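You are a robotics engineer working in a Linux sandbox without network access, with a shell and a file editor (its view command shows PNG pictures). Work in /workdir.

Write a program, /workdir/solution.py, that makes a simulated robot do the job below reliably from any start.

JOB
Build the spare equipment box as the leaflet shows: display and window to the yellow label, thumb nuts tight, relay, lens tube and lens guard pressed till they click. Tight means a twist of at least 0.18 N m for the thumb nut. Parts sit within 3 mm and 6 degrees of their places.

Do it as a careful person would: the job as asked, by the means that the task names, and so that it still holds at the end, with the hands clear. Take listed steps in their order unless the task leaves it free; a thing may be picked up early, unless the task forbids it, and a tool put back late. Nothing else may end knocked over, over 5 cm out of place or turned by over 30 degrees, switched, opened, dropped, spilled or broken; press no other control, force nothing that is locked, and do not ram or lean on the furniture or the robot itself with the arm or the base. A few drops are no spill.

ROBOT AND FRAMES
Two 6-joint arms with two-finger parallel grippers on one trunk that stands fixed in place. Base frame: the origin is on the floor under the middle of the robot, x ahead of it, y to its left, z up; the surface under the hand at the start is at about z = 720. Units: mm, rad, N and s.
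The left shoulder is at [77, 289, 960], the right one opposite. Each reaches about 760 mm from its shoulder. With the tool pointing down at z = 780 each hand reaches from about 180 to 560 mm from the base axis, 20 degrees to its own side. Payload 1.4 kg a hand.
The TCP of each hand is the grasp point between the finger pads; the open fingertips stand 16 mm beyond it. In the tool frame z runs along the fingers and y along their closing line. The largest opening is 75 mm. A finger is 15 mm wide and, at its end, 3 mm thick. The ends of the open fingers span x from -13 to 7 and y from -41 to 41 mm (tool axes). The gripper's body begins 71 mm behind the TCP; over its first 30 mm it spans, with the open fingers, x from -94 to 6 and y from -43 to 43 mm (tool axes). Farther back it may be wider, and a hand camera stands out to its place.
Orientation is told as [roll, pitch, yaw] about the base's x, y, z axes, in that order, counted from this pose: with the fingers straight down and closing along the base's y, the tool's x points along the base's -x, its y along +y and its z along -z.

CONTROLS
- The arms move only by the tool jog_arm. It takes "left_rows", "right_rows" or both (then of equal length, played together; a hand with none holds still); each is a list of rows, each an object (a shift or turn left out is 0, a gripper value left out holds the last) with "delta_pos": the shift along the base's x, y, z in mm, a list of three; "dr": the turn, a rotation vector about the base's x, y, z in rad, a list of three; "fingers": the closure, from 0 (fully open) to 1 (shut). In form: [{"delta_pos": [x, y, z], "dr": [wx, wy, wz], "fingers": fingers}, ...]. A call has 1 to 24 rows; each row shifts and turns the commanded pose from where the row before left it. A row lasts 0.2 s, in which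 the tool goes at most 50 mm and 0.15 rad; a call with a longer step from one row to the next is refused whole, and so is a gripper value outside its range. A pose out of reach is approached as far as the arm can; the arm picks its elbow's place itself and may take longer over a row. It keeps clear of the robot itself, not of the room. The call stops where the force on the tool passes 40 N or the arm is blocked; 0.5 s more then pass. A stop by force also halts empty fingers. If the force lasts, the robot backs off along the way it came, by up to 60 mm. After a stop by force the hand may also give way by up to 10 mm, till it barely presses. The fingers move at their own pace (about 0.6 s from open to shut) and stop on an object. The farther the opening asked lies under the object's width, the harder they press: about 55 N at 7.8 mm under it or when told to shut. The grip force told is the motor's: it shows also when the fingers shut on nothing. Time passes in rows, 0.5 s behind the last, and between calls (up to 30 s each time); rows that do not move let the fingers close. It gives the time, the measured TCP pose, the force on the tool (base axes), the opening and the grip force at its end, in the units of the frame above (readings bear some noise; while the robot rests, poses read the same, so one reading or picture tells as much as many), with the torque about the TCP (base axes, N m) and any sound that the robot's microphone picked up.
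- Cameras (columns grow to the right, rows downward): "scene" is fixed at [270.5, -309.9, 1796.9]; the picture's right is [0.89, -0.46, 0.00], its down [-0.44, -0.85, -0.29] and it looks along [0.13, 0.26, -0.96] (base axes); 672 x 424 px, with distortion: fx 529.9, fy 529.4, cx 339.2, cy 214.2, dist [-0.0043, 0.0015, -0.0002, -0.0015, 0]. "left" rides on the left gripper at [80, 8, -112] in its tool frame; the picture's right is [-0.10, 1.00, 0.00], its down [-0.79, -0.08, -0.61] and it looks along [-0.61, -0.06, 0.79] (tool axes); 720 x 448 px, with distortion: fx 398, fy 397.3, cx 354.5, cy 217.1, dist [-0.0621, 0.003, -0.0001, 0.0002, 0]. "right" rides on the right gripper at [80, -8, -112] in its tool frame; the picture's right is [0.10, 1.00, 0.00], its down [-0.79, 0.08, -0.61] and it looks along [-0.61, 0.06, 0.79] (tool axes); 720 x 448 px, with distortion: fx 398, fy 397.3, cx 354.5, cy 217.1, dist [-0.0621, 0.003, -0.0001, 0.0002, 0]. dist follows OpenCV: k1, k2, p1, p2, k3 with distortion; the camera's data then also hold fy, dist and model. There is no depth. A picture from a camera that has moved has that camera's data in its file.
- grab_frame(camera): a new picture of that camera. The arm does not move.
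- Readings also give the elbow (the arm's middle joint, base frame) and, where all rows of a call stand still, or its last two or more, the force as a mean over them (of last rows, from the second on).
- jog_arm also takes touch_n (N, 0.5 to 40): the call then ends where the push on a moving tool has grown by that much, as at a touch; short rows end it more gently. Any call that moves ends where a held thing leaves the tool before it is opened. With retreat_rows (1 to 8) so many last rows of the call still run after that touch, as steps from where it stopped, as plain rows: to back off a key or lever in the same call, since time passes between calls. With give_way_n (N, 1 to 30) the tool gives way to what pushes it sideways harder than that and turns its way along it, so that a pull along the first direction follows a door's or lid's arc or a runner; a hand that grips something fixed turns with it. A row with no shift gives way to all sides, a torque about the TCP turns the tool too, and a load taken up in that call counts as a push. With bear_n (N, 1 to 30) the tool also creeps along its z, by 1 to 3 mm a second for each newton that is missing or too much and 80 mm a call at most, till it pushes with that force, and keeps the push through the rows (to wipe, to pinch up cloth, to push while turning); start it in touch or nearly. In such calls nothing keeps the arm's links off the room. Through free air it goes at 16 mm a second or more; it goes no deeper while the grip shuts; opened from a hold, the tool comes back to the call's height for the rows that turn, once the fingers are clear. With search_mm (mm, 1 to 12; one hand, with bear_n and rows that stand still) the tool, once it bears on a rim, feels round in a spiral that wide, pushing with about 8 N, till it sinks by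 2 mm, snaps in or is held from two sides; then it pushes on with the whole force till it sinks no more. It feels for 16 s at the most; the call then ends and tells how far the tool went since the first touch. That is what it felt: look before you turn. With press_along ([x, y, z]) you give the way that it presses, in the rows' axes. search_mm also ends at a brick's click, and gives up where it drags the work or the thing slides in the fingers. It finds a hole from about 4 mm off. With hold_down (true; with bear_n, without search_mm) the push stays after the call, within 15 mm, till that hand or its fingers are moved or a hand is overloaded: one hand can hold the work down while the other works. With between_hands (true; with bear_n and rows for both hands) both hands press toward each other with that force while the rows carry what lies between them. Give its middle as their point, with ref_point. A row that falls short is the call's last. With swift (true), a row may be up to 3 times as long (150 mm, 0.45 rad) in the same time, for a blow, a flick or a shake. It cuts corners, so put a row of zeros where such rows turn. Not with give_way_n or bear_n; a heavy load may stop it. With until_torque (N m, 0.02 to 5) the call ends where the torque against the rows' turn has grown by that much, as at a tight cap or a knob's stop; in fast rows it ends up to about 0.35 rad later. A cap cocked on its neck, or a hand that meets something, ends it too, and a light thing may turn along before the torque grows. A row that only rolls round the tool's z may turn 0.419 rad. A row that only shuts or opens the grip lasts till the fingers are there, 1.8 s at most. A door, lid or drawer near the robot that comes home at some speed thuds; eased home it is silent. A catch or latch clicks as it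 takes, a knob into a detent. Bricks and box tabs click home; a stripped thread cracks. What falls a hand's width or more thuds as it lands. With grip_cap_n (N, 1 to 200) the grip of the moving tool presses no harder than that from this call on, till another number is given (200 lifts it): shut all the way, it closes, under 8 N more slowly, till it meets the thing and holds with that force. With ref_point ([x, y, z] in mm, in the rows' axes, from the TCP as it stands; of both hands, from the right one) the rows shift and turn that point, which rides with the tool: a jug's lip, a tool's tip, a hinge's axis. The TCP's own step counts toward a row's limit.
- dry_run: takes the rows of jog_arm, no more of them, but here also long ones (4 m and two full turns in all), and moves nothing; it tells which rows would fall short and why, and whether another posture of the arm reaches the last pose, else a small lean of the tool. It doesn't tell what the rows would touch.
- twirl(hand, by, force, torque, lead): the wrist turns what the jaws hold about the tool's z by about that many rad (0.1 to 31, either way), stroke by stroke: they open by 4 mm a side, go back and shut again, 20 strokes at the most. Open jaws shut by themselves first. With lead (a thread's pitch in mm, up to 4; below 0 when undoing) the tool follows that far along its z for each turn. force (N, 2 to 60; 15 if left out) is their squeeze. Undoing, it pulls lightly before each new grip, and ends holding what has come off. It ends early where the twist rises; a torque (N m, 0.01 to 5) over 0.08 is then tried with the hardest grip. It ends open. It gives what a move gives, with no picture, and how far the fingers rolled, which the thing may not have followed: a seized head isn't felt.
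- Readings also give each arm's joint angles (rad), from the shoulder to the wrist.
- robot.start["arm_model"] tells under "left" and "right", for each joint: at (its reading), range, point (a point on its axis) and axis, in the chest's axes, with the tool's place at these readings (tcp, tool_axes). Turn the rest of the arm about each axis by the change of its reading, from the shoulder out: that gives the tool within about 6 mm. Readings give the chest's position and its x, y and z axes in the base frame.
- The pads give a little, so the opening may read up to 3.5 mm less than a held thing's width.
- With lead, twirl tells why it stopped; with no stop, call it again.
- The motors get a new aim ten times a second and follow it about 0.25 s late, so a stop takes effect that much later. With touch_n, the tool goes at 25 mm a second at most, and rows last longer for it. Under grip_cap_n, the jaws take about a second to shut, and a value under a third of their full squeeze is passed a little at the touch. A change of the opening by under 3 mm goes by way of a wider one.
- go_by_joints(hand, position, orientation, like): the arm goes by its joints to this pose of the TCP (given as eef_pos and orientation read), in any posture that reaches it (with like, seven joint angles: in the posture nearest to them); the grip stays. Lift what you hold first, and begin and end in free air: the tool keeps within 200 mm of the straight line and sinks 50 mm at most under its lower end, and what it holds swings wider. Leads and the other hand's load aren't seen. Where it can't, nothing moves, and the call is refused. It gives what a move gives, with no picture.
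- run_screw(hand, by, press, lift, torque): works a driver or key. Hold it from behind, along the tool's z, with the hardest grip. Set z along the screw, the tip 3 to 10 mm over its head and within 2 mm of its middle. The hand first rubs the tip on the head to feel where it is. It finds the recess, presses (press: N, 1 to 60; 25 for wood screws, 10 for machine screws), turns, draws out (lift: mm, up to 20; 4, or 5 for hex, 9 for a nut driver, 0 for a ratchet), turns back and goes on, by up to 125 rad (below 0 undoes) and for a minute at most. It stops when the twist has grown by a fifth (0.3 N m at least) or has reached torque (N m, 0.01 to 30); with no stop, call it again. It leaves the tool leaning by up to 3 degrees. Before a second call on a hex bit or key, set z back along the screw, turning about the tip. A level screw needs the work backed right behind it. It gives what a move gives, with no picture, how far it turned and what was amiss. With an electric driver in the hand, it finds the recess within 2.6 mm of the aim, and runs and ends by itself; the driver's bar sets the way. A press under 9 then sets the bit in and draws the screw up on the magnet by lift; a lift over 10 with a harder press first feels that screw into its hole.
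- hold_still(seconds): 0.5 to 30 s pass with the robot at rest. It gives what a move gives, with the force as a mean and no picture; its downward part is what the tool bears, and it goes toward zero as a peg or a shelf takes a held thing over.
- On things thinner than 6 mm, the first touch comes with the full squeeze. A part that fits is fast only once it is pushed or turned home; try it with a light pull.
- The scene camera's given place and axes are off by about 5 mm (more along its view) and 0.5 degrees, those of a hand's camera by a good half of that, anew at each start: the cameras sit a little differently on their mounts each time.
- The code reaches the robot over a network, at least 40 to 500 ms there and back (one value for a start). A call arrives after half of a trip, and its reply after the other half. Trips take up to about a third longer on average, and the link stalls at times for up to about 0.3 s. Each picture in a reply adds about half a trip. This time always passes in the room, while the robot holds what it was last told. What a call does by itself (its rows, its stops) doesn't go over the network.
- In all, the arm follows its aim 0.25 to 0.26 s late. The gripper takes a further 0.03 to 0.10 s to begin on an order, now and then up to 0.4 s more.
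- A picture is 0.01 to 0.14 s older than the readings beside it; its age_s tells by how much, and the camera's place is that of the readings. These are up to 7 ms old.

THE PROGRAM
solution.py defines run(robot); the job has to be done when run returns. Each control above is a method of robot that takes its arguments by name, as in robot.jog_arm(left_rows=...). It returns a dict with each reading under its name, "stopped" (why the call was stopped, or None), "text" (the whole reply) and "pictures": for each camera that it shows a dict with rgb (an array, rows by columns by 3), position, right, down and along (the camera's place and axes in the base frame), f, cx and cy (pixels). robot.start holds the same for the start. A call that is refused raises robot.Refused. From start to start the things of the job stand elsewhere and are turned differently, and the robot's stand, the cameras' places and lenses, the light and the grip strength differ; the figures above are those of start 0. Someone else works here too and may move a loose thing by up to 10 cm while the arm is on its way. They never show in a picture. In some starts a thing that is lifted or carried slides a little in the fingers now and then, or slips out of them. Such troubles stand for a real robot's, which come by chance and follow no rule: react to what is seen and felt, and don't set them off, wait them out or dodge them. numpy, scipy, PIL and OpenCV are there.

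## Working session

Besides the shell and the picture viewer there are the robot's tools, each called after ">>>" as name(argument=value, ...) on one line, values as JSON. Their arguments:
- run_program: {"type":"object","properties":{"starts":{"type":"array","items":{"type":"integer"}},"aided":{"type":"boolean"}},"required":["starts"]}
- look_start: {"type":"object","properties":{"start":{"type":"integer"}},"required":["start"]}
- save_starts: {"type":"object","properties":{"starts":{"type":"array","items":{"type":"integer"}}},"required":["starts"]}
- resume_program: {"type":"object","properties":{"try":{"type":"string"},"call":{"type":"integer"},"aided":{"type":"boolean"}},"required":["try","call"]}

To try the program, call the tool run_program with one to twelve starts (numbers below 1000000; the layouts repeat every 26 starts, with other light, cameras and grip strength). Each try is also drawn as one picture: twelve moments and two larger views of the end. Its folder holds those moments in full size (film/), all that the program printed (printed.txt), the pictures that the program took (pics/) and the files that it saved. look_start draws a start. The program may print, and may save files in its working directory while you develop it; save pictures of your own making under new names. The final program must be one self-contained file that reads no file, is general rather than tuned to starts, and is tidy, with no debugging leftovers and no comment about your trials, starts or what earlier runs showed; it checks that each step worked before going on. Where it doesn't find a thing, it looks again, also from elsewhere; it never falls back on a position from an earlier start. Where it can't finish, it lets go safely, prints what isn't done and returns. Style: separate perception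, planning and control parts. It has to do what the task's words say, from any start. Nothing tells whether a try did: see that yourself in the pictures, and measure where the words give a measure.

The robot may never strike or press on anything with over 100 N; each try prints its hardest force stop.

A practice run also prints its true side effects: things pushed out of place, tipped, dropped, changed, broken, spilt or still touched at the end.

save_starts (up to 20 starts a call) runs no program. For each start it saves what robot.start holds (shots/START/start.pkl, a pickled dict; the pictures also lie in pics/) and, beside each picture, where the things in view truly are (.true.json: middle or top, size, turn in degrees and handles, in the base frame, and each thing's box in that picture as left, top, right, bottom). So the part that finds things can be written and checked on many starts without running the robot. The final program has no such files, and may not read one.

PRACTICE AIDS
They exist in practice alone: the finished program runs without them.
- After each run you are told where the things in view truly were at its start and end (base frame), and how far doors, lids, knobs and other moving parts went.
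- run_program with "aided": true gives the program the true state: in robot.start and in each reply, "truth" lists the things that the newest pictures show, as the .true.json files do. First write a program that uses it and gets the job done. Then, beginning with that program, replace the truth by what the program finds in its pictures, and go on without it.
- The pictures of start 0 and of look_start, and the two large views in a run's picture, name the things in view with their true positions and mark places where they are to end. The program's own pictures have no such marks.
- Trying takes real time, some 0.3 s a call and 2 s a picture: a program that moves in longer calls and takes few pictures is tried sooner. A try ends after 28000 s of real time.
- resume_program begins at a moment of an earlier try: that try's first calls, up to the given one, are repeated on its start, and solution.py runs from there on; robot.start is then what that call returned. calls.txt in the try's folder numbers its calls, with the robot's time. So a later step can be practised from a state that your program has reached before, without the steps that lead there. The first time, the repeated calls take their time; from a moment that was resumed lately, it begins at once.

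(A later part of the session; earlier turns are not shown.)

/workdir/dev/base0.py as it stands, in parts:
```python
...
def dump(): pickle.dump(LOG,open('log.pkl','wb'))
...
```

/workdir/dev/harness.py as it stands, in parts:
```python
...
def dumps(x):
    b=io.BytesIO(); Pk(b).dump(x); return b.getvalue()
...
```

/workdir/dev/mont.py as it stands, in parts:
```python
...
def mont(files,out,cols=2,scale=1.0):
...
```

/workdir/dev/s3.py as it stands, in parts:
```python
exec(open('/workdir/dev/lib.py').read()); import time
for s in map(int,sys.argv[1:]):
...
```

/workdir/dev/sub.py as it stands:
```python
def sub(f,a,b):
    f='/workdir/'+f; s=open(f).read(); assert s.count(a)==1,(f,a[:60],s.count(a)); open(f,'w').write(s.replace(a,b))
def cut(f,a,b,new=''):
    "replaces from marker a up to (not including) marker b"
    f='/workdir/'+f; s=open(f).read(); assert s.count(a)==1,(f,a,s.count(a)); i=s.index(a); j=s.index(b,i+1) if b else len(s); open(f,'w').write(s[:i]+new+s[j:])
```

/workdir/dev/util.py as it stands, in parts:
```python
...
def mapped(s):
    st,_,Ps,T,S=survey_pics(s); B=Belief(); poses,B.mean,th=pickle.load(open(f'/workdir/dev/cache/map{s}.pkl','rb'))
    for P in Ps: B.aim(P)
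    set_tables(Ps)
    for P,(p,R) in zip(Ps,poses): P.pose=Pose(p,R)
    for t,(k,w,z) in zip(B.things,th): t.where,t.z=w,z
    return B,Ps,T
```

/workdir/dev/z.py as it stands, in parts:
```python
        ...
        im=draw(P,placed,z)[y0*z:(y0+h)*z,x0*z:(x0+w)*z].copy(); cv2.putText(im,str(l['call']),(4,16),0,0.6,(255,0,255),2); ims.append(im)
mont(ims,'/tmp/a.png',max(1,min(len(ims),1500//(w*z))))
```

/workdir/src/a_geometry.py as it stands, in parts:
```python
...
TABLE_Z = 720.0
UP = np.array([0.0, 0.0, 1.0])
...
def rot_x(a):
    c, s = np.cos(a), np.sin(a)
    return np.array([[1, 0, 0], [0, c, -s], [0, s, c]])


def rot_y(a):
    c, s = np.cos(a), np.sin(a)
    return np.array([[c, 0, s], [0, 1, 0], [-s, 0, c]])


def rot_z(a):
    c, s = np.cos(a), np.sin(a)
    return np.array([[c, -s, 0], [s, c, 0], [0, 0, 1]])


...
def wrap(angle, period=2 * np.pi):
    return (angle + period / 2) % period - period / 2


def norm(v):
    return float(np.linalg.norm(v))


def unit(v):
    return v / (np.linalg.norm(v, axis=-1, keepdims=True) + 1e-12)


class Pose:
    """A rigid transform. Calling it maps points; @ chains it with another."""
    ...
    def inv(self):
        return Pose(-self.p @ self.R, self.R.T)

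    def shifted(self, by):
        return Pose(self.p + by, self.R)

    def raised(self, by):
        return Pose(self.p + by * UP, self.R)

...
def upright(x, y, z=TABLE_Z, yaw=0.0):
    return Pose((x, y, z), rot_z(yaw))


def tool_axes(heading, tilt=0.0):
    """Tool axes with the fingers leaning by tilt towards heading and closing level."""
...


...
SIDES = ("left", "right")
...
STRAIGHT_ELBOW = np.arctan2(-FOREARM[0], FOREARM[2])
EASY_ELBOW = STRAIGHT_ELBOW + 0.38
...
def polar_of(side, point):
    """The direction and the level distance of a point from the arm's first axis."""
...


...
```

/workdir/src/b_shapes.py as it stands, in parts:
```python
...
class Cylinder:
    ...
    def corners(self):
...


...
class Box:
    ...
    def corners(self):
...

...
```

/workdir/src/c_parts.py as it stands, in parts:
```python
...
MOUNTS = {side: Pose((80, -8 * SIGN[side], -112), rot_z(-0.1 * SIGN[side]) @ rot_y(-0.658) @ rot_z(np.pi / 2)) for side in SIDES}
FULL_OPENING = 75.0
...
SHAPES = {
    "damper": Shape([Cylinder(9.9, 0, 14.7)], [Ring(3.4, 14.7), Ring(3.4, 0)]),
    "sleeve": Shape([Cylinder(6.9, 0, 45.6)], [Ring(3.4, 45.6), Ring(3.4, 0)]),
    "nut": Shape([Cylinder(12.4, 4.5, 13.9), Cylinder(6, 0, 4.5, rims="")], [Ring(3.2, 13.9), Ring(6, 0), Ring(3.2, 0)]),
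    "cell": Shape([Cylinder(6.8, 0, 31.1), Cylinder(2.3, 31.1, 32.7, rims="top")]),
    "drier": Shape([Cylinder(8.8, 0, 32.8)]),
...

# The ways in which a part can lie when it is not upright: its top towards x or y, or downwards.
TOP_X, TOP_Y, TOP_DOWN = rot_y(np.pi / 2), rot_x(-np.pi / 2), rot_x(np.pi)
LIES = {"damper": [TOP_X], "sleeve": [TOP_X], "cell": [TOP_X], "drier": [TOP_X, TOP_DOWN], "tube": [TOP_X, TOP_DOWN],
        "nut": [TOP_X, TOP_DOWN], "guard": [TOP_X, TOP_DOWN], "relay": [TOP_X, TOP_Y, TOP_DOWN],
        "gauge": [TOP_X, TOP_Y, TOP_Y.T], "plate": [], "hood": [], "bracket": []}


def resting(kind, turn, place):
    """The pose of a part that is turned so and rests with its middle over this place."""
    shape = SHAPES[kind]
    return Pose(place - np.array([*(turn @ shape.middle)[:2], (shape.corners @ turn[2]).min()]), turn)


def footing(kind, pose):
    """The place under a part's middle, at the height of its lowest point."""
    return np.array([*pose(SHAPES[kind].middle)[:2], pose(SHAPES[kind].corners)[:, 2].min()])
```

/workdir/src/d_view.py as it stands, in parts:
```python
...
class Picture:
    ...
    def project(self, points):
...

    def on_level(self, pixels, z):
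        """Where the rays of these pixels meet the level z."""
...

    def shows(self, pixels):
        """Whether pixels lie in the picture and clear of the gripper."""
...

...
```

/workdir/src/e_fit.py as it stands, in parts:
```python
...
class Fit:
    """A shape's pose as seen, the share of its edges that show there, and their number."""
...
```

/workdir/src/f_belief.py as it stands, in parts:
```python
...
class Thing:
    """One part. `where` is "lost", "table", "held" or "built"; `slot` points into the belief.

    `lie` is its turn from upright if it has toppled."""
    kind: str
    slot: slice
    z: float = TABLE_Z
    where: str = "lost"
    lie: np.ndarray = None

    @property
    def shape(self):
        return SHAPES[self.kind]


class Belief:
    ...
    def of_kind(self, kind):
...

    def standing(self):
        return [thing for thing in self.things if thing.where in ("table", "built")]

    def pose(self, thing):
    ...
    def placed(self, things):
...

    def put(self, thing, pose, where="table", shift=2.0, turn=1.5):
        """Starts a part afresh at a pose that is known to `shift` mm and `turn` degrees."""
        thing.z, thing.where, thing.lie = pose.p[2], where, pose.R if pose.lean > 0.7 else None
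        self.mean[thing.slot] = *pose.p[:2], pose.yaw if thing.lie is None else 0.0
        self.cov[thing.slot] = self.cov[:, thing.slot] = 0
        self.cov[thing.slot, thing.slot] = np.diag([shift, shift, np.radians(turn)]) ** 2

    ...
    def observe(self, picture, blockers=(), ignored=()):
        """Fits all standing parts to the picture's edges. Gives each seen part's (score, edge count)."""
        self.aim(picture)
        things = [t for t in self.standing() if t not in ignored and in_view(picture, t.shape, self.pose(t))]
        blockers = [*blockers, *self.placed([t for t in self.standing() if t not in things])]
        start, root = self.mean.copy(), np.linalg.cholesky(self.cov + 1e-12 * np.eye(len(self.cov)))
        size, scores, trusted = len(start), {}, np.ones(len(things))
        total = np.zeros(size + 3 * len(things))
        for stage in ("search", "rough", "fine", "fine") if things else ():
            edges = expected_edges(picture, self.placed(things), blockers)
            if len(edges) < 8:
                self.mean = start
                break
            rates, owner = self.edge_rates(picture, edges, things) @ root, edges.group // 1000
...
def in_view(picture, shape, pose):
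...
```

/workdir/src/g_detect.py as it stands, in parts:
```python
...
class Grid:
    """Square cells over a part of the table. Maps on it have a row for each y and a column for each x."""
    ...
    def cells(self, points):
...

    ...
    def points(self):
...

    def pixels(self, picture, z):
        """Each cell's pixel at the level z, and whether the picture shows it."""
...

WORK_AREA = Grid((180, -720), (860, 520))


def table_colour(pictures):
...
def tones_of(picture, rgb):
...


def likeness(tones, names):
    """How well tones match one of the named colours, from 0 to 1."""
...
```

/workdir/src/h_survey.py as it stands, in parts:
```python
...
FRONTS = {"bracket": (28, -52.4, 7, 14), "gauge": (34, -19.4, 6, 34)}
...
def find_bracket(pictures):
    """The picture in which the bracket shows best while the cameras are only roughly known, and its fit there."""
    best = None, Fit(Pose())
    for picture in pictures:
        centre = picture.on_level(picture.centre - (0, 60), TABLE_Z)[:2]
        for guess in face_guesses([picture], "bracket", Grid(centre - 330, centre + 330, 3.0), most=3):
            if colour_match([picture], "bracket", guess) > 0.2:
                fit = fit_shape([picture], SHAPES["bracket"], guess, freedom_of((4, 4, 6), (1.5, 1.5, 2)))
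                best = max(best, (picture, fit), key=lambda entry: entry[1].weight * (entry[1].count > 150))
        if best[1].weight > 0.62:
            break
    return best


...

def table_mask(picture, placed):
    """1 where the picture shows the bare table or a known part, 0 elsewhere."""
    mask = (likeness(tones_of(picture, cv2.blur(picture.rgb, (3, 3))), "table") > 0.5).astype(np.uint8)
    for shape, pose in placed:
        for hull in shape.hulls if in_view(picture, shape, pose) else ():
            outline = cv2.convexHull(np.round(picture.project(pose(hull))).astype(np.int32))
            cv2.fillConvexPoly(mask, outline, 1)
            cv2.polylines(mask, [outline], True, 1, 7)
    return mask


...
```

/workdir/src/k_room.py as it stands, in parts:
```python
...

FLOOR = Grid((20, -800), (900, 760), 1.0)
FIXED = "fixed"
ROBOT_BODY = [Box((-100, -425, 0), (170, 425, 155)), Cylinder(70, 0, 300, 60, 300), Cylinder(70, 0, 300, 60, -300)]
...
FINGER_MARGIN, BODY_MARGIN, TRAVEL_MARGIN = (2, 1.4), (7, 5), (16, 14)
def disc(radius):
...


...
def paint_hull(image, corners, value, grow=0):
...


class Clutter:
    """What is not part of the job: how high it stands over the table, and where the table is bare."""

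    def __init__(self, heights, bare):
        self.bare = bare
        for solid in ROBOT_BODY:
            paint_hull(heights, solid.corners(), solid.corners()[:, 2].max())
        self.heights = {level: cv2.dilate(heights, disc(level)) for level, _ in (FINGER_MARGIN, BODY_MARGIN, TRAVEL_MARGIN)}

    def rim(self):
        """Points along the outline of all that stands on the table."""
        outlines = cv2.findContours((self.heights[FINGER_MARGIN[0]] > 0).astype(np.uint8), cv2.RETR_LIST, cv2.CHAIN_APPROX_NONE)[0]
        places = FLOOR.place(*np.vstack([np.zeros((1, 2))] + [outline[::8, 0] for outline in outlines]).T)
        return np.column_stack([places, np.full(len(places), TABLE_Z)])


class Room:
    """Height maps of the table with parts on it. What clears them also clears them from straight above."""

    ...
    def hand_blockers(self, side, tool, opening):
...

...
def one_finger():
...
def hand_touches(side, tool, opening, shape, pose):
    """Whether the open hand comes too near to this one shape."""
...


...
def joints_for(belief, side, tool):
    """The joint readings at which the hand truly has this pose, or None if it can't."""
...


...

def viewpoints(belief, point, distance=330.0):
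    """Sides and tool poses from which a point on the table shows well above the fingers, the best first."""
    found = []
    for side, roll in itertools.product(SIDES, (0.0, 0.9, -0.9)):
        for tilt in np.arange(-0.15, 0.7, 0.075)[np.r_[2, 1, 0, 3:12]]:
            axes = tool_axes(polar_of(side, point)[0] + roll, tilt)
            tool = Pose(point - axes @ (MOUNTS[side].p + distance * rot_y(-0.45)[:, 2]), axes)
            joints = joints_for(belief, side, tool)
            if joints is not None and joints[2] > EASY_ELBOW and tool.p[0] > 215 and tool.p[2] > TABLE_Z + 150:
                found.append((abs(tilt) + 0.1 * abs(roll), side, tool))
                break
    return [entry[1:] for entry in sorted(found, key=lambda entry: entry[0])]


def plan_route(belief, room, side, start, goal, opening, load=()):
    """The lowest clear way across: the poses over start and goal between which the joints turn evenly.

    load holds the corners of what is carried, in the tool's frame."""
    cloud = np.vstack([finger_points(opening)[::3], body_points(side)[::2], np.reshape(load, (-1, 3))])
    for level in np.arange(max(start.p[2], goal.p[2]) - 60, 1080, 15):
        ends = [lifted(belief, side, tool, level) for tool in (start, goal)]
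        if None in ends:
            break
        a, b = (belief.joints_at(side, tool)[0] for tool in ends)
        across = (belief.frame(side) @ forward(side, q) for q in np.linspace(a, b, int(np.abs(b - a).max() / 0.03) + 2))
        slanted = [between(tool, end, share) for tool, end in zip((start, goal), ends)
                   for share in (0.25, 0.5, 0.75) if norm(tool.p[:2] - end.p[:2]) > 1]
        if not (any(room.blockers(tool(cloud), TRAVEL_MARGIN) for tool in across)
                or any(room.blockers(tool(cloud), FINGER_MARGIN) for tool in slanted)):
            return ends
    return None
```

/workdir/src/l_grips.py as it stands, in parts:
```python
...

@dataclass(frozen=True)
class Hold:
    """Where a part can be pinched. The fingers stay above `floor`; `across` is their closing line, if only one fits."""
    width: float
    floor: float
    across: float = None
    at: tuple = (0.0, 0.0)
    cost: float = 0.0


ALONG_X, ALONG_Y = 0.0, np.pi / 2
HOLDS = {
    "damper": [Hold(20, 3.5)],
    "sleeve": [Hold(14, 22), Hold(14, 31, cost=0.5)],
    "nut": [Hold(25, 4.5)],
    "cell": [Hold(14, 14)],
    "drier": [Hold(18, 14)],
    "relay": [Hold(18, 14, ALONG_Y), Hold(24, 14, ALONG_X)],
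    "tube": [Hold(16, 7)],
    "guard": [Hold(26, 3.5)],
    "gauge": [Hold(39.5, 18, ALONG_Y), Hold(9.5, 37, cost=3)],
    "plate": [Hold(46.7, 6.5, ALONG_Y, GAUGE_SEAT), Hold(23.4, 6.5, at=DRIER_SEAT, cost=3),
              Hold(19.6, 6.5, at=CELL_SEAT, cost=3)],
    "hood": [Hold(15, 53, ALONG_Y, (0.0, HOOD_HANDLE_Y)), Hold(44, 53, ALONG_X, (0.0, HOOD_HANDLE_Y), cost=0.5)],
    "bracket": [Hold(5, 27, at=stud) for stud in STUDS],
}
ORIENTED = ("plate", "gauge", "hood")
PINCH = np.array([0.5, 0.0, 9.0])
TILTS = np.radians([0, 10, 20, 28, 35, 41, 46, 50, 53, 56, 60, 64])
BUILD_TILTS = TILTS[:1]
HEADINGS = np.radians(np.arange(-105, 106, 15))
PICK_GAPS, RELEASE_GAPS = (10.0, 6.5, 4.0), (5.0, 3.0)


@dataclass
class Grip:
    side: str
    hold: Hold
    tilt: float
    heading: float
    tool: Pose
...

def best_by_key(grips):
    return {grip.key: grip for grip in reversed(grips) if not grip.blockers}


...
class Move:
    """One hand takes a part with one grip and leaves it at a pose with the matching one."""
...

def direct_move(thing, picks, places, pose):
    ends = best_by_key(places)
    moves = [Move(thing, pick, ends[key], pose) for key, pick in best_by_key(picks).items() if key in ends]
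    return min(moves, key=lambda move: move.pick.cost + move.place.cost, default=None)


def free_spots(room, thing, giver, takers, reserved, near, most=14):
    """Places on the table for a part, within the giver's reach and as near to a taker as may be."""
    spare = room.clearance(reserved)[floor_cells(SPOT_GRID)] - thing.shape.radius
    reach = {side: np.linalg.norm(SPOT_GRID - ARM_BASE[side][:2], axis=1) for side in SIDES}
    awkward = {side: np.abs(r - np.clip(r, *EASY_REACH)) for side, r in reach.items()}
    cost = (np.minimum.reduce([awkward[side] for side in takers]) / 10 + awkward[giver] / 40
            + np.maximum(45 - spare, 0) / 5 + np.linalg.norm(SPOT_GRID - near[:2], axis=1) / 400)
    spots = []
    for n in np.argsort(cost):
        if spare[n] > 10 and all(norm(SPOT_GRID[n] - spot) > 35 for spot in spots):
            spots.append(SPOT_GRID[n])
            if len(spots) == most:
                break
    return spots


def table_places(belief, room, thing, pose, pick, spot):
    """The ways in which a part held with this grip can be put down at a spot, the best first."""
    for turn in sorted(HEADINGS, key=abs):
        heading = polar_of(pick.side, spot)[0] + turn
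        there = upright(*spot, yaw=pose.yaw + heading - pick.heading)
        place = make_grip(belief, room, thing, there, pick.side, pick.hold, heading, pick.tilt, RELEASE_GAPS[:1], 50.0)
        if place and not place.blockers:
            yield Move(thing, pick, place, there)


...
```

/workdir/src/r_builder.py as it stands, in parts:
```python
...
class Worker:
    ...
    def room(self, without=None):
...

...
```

```bash
cd /workdir; cp -r src /tmp/src_bak1; cat > /tmp/p.py <<'EOF'
exec(open('/workdir/dev/sub.py').read())
# ---- parts
f='src/c_parts.py'
cut(f,'# The ways in which a part can lie',None,'''# The ways in which a part can lie when it is not upright: its top towards x or y, or downwards.
TOP_X, TOP_Y, TOP_DOWN = rot_y(np.pi / 2), rot_x(-np.pi / 2), rot_x(np.pi)
LIES = {"damper": [TOP_X], "sleeve": [TOP_X], "cell": [TOP_X], "drier": [TOP_X], "tube": [TOP_X],
        "nut": [TOP_X, TOP_DOWN], "guard": [TOP_X, TOP_DOWN], "relay": [TOP_X, TOP_Y, TOP_DOWN],
        "gauge": [TOP_X, TOP_Y, TOP_Y.T], "plate": [], "hood": [], "bracket": []}
LIKE_ENDS = ("damper", "sleeve", "drier", "tube")


def toppled(pose):
    return pose.lean > 0.7


def resting(kind, turn, place):
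    """The pose of a part that is turned so and rests with its middle over this place."""
    shape = SHAPES[kind]
    return Pose(place - np.array([*(turn @ shape.middle)[:2], (shape.corners @ turn[2]).min()]), turn)


def footing(kind, pose):
    """The place under a part's middle, at the height of its lowest point."""
    return np.array([*pose(SHAPES[kind].middle)[:2], pose(SHAPES[kind].corners)[:, 2].min()])


def head_up(kind, pose):
    """A part with two like ends that stands on its head counts as upright."""
    return pose @ Pose(SHAPES[kind].height * UP, TOP_DOWN) if kind in LIKE_ENDS and pose.lean > 2.4 else pose


''')
# ---- belief
f='src/f_belief.py'
sub(f,'''    `lie` is its turn from upright if it has toppled."""''','''    `lie` is its turn from upright if it has toppled; `misses` counts the last pictures that failed to show it."""''')
sub(f,'''    lie: np.ndarray = None
''','''    lie: np.ndarray = None
    misses: int = 0
''')
sub(f,'''        thing.z, thing.where, thing.lie = pose.p[2], where, pose.R if pose.lean > 0.7 else None
''','''        pose = head_up(thing.kind, pose)
        thing.z, thing.where, thing.lie, thing.misses = pose.p[2], where, pose.R if toppled(pose) else None, 0
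''')
sub(f,'''    def standing(self):
        return [thing for thing in self.things if thing.where in ("table", "built")]
''','''    def standing(self, without=()):
        return [thing for thing in self.things if thing.where in ("table", "built") and thing not in without]

    def assembly(self):
        """The bracket and all that is built on it."""
        return self.of_kind("bracket") + [thing for thing in self.things if thing.where == "built"]
''')
sub(f,'''        things = [t for t in self.standing() if t not in ignored and in_view(picture, t.shape, self.pose(t))]
        blockers = [*blockers, *self.placed([t for t in self.standing() if t not in things])]
''','''        things = [t for t in self.standing(ignored) if in_view(picture, t.shape, self.pose(t))]
        blockers = [*blockers, *self.placed(self.standing([*things, *ignored]))]
''')
# ---- clutter
f='src/g_detect.py'
sub(f,'''WORK_AREA = Grid((180, -720), (860, 520))
''','''WORK_AREA = Grid((180, -720), (860, 520))
FLOOR = Grid((20, -800), (908, 760), 1.0)
''')
f='src/h_survey.py'
sub(f,'''    best = None, Fit(Pose())
    for picture in pictures:
        centre = picture.on_level(picture.centre - (0, 60), TABLE_Z)[:2]
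''','''    best, middle = (None, Fit(Pose())), WORK_AREA.points.mean((0, 1))
    centres = {picture: picture.on_level(picture.centre - (0, 60), TABLE_Z)[:2] for picture in pictures}
    for picture, centre in sorted(centres.items(), key=lambda entry: norm(entry[1] - middle)):
''')
cut(f,'def table_mask(',None,'''def table_votes(picture, placed):
    """For each pixel, its votes for and against the bare table. A known part counts a little for it."""
    table = likeness(tones_of(picture, cv2.blur(picture.rgb, (3, 3))), "table") > 0.5
    votes = np.dstack([5 * table, 5 * ~table, ~table]).astype(np.uint8)
    for shape, pose in placed:
        for hull in shape.hulls if in_view(picture, shape, pose) else ():
            outline = cv2.convexHull(np.round(picture.project(pose(hull))).astype(np.int32))
            cv2.fillConvexPoly(votes, outline, (1, 0, 0))
            cv2.polylines(votes, [outline], True, (1, 0, 0), 7)
    return votes * picture.free[..., None]


def clutter_map(pictures, placed):
    """On the floor's grid: how high other things stand on each cell, and whether it is bare table.

    A cell is filled up to the first level through which the table shows. What fewer than two pictures
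    speak for is taken to be of middling height at the most."""
    grid = Grid(FLOOR.low, FLOOR.low + FLOOR.size, 3.0)
    levels = np.array([0, 12, 22, 35, 50, 70, 100, 140, 200, 280], np.float32)
    votes = np.zeros((len(levels), *grid.size[::-1], 3), np.int16)
    for picture in pictures:
        ballot = table_votes(picture, placed)
        votes += np.array([cv2.remap(ballot, grid.pixels(picture, TABLE_Z + level)[0], None, cv2.INTER_NEAREST) for level in levels])
    clear, filled, witnesses = np.moveaxis(votes, -1, 0)
    empty = (4 * clear > filled) | ((witnesses < 2) & (levels[:, None, None] >= 70))
    empty[-1] = True
    heights = cv2.morphologyEx(levels[empty.argmax(0)], cv2.MORPH_OPEN, np.ones((2, 2), np.uint8))
    x, y = grid.points[0, :, 0], grid.points[:, 0, 1]
    front_edge = x[(x < 330) & ((heights[np.abs(y) < 450] > 0).mean(0) > 0.6)].max(initial=FLOOR.low[0])
    beyond = np.broadcast_to(x < front_edge + 12, heights.shape)
    maps = np.where(beyond, 0, heights), ((heights == 0) & ~beyond).astype(np.uint8)
    return [cv2.resize(image, FLOOR.size, interpolation=cv2.INTER_NEAREST) for image in maps]


''')
f='src/k_room.py'
sub(f,'''FLOOR = Grid((20, -800), (900, 760), 1.0)
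''','')
cut(f,'class Clutter:','    def rim(self)','''class Clutter:
    """What is not part of the job: how high it stands over the table, and where the table is bare."""

    def __init__(self, heights, bare):
        self.plain, self.bare = heights.astype(np.uint16), bare.copy()
        for solid in ROBOT_BODY:
            paint_hull(self.plain, solid.corners(), solid.corners()[:, 2].max())
        self.heights = {level: cv2.dilate(self.plain, disc(level)) for level, _ in (FINGER_MARGIN, BODY_MARGIN, TRAVEL_MARGIN)}

    def without(self, corners):
        """The clutter less the small patches that a part with these corners turns out to have been."""
        _, patches, sizes, _ = cv2.connectedComponentsWithStats((self.plain > 0).astype(np.uint8))
        under = np.zeros_like(self.bare)
        paint_hull(under, corners, 1)
        gone = np.isin(patches, [n for n in np.unique(patches[under > 0]) if sizes[n, cv2.CC_STAT_AREA] < 4 * under.sum() + 600])
        return Clutter(self.plain * ~gone, self.bare | gone)

''')
cut(f,'def viewpoints(','def plan_route(','''def viewpoints(belief, point, distance=330.0, rolls=(0.0, 0.9, -0.9), tilt=0.0):
    """Sides and tool poses from which a point shows well above the fingers, those nearest to the tilt first."""
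    found = []
    for side, roll in itertools.product(SIDES, rolls):
        for lean in sorted(np.arange(-0.15, 0.8, 0.075), key=lambda lean: abs(lean - tilt)):
            axes = tool_axes(polar_of(side, point)[0] + roll, lean)
            tool = Pose(point - axes @ (MOUNTS[side].p + distance * rot_y(-0.45)[:, 2]), axes)
            joints = joints_for(belief, side, tool)
            if joints is not None and joints[2] > EASY_ELBOW and 200 < tool.p[0] < 640 and tool.p[2] > TABLE_Z + 125:
                found.append((abs(lean - tilt) + 0.1 * abs(roll), side, tool))
                break
    return [entry[1:] for entry in sorted(found, key=lambda entry: entry[0])]


def side_views(belief, pose):
    """Viewpoints from which a part's front or back shows, those that face it most squarely first."""
    views = viewpoints(belief, pose.p + 15 * UP, 300.0, (0.0, 0.7, -0.7, 1.4, -1.4), 0.3)
    return sorted(views, key=lambda view: -abs(unit(pose.inv()(view[1](MOUNTS[view[0]].p)))[1]))


''')
# ---- grips
f='src/l_grips.py'
cut(f,'@dataclass\nclass Grip:','def best_by_key','''@dataclass
class Grip:
    """A hand's way to hold a part at one pose. `clear` is how far it must rise to be over the part."""
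    side: str
    hold: Hold
    tilt: float
    heading: float
    tool: Pose
    opening: float
    clear: float
    blockers: set
    cost: float
    key: tuple


def holds_at(kind, pose):
    """The level frame in which a part at this pose has its holds, and the holds."""
    if not toppled(pose):
        return pose, HOLDS[kind]
    on_head = pose.lean > 2.4
    x, y, _ = pose.R[:, 0 if on_head else 2]
    frame = upright(*footing(kind, pose), np.arctan2(y, x))
    length, width, height = np.ptp(frame.inv()(pose(SHAPES[kind].corners)), axis=0)
    floor = max(height / 2, LOWEST_PINCH) - 9.5
    if not on_head:
        return frame, [Hold(width, floor, ALONG_Y)]
    return frame, [Hold(width, floor)] if HOLDS[kind][0].across is None else [Hold(width, floor, ALONG_Y), Hold(length, floor, ALONG_X)]


def grip_tool(hold, frame, heading, tilt):
    axes = tool_axes(heading, tilt)
    height = hold.floor + 7 * np.cos(tilt) + 6.5 * abs(np.sin(tilt))
    return Pose(frame((*hold.at, height)) - axes @ PINCH, axes)


def make_grip(belief, room, thing, pose, side, hold, heading, tilt, gaps, rise, tool=None):
    """This grip with its best opening, or None if the arm can't take it and rise from it.

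    Two grips with the same key hold a part in the same way."""
    tool = tool or grip_tool(hold, holds_at(thing.kind, pose)[0], heading, tilt)
    joints = [joints_for(belief, side, tool.raised(z)) for z in (0, rise)]
    if any(q is None for q in joints):
        return None
    bend = min(q[2] for q in joints) - STRAIGHT_ELBOW
    cost = hold.cost + 3 * abs(tilt) + 0.3 * joints[0][5] ** 2 + abs(joints[0][4]) + 6 * max(0.55 - bend, 0)
    key = side, hold, tilt, round(np.degrees(heading - pose.yaw)) % 360 if thing.kind in ORIENTED else 0
    clear = pose(thing.shape.corners)[:, 2].max() - tool(one_finger())[:, 2].min() + 4
    best = None
    for number, gap in enumerate(gaps):
        opening = min(hold.width + 2 * gap, FULL_OPENING)
        blockers = room.hand_blockers(side, tool, opening)
        if FIXED not in blockers and not hand_touches(side, tool, opening, thing.shape, pose):
            grip = Grip(side, hold, tilt, heading, tool, opening, clear, blockers, cost + number + 10 * len(blockers), key)
            best = grip if best is None or grip.cost < best.cost else best
            if not blockers:
                break
    return best


def headings_for(side, hold, frame):
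    if hold.across is None:
        return polar_of(side, frame((*hold.at, 0)))[0] + HEADINGS
    return frame.yaw + hold.across + np.array([-1, 1]) * np.pi / 2


def grips_at(belief, room, thing, pose, tilts=TILTS, gaps=PICK_GAPS, rise=50.0):
    """The grips that can take the part at this pose or leave it there, the best first."""
    frame, holds = holds_at(thing.kind, pose)
    grips = []
    for side, hold in itertools.product(SIDES, holds):
        for heading in headings_for(side, hold, frame):
            made = (make_grip(belief, room, thing, pose, side, hold, heading, tilt, gaps, rise) for tilt in tilts)
            grips += itertools.islice(filter(None, made), 3)
    return sorted(grips, key=lambda grip: grip.cost)


def tipping_grips(belief, room, thing, pose):
    """The grips with which a toppled part can be tipped a quarter turn towards upright, the best first."""
    frame, holds = holds_at(thing.kind, pose)
    grips = []
    for side, hold, tilt in itertools.product(SIDES, holds, TIPPED):
        for heading in headings_for(side, hold, frame):
            quarter = tool_axes(heading, TIPPED[tilt]) @ tool_axes(heading, tilt).T
            after = head_up(thing.kind, resting(thing.kind, quarter @ pose.R, np.zeros(3)))
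            if after.lean < pose.lean - 0.7:
                short = max(LOWEST_PINCH - after(thing.shape.middle)[2], 0)
                tool = grip_tool(hold, frame, heading, tilt).shifted(short * quarter[2])
                grips.append(make_grip(belief, room, thing, pose, side, hold, heading, tilt, PICK_GAPS, 40.0, tool))
    return sorted(filter(None, grips), key=lambda grip: grip.cost)


''')
sub(f,'''BUILD_TILTS = TILTS[:1]
''','''BUILD_TILTS = TILTS[:1]
# Tilts a quarter turn apart at which both the camera and the gripper's body clear the table.
TIPPED = {np.radians(a): np.radians(b) for a, b in ((52, -38), (-38, 52))}
LOWEST_PINCH = 11.5
''')
cut(f,'def table_places(',None,'''def table_places(belief, room, thing, pose, pick, spot, tilt):
    """The ways in which a part held with this grip can be put down at a spot with this tilt, the best first."""
    for turn in sorted(HEADINGS, key=abs):
        heading = polar_of(pick.side, spot)[0] + turn
        there = resting(thing.kind, tool_axes(heading, tilt) @ pick.tool.R.T @ pose.R, np.array([*spot, TABLE_Z]))
        place = make_grip(belief, room, thing, there, pick.side, pick.hold, heading, tilt, RELEASE_GAPS[:1], 50.0,
                          there @ pose.inv() @ pick.tool)
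        if place and not place.blockers:
            yield Move(thing, pick, place, there)


def table_move(belief, room, thing, picks, suits=None, takers=SIDES, reserved=(), tipped=False):
    """A move to a free spot with one of these grips; if it can be, to a pose that suits what comes next."""
    pose, first = belief.pose(thing), None
    for pick in sorted(best_by_key(picks).values(), key=lambda grip: grip.cost + 4 * (grip.side not in takers))[:5]:
        for spot in free_spots(room, thing, pick.side, takers, reserved, pose.p):
            for move in table_places(belief, room, thing, pose, pick, spot, TIPPED[pick.tilt] if tipped else pick.tilt):
                first = first or move
                if suits is None or suits(head_up(thing.kind, move.pose)):
                    return move
                if pick.hold.across is None and thing.kind not in ORIENTED and not toppled(move.pose):
                    break
    return first


def righting_move(belief, room, thing):
    """The next move towards standing a toppled part up, or None; and the grips that were thought of."""
    def can_go_on(pose):
        return not toppled(pose) or best_by_key(tipping_grips(belief, room, thing, pose))

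    pose = belief.pose(thing)
    move = table_move(belief, room, thing, tipping_grips(belief, room, thing, pose), can_go_on, tipped=True)
    picks = grips_at(belief, room, thing, pose)
    return move or table_move(belief, room, thing, picks, can_go_on), picks


def seating_move(belief, room, thing, pose, rise):
    """The next move towards a seat at this pose, or None; and the grips that were thought of."""
    def can_go_on(there):
        return set(places) & set(best_by_key(grips_at(belief, room, thing, there, BUILD_TILTS)))

    places = best_by_key(grips_at(belief, room, thing, pose, BUILD_TILTS, RELEASE_GAPS, rise))
    picks = grips_at(belief, room, thing, belief.pose(thing))
    moves = [Move(thing, pick, places[key], pose) for key, pick in best_by_key(picks).items() if key in places]
    if moves:
        return min(moves, key=lambda move: move.pick.cost + move.place.cost), picks
    return places and table_move(belief, room, thing, picks, can_go_on, {key[0] for key in places}), picks


''')
cut(f,'def direct_move(','def free_spots(','')
EOF
python /tmp/p.py; cat > dev/s4.py <<'EOF'
exec(open('/workdir/dev/lib.py').read()); import time,zlib
ims=[]
for s in range(26,52):
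    B,Ps,T=mapped(s); H,bare=clutter_map(Ps,B.placed(B.standing()))
    open(f'dev/cache/clutter{s}.z','wb').write(zlib.compress(pickle.dumps((H,bare))))
    out=[]; left=list(T)
    for t in B.standing():
        p=B.pose(t)
        if t.kind in FRONTS:
            q=[q for k,q in T if k==t.kind][0]; p=Pose(p.p,rot_z(q.yaw+wrap(p.yaw-q.yaw,np.pi)))
        out.append((t.kind,p.p,p.R))
    out+=[(k,q.p,q.R) for k,q in T if k=='gauge' and B.of_kind(k)[0].where=='lost']
    pickle.dump(out,open(f'dev/cache/full{s}.pkl','wb'))
    im=cv2.applyColorMap(np.sqrt(H*230).astype(np.uint8),cv2.COLORMAP_JET); im[H==0]=(90,90,90); im[bare>0]=(40,40,40); im=cv2.resize(im,None,fx=.3,fy=.3,interpolation=0)
    for t in B.standing():
        for h in t.shape.hulls: cv2.polylines(im,[cv2.convexHull(np.round(FLOOR.cells(B.pose(t)(h))*.3).astype(np.int32))],True,(255,255,255),1)
    cv2.putText(im,str(s),(100,20),0,0.6,(255,0,255),2); ims.append(im)
mont(ims,'/tmp/a.png',7)
EOF
python dev/s4.py
```

```text
(no output)
```

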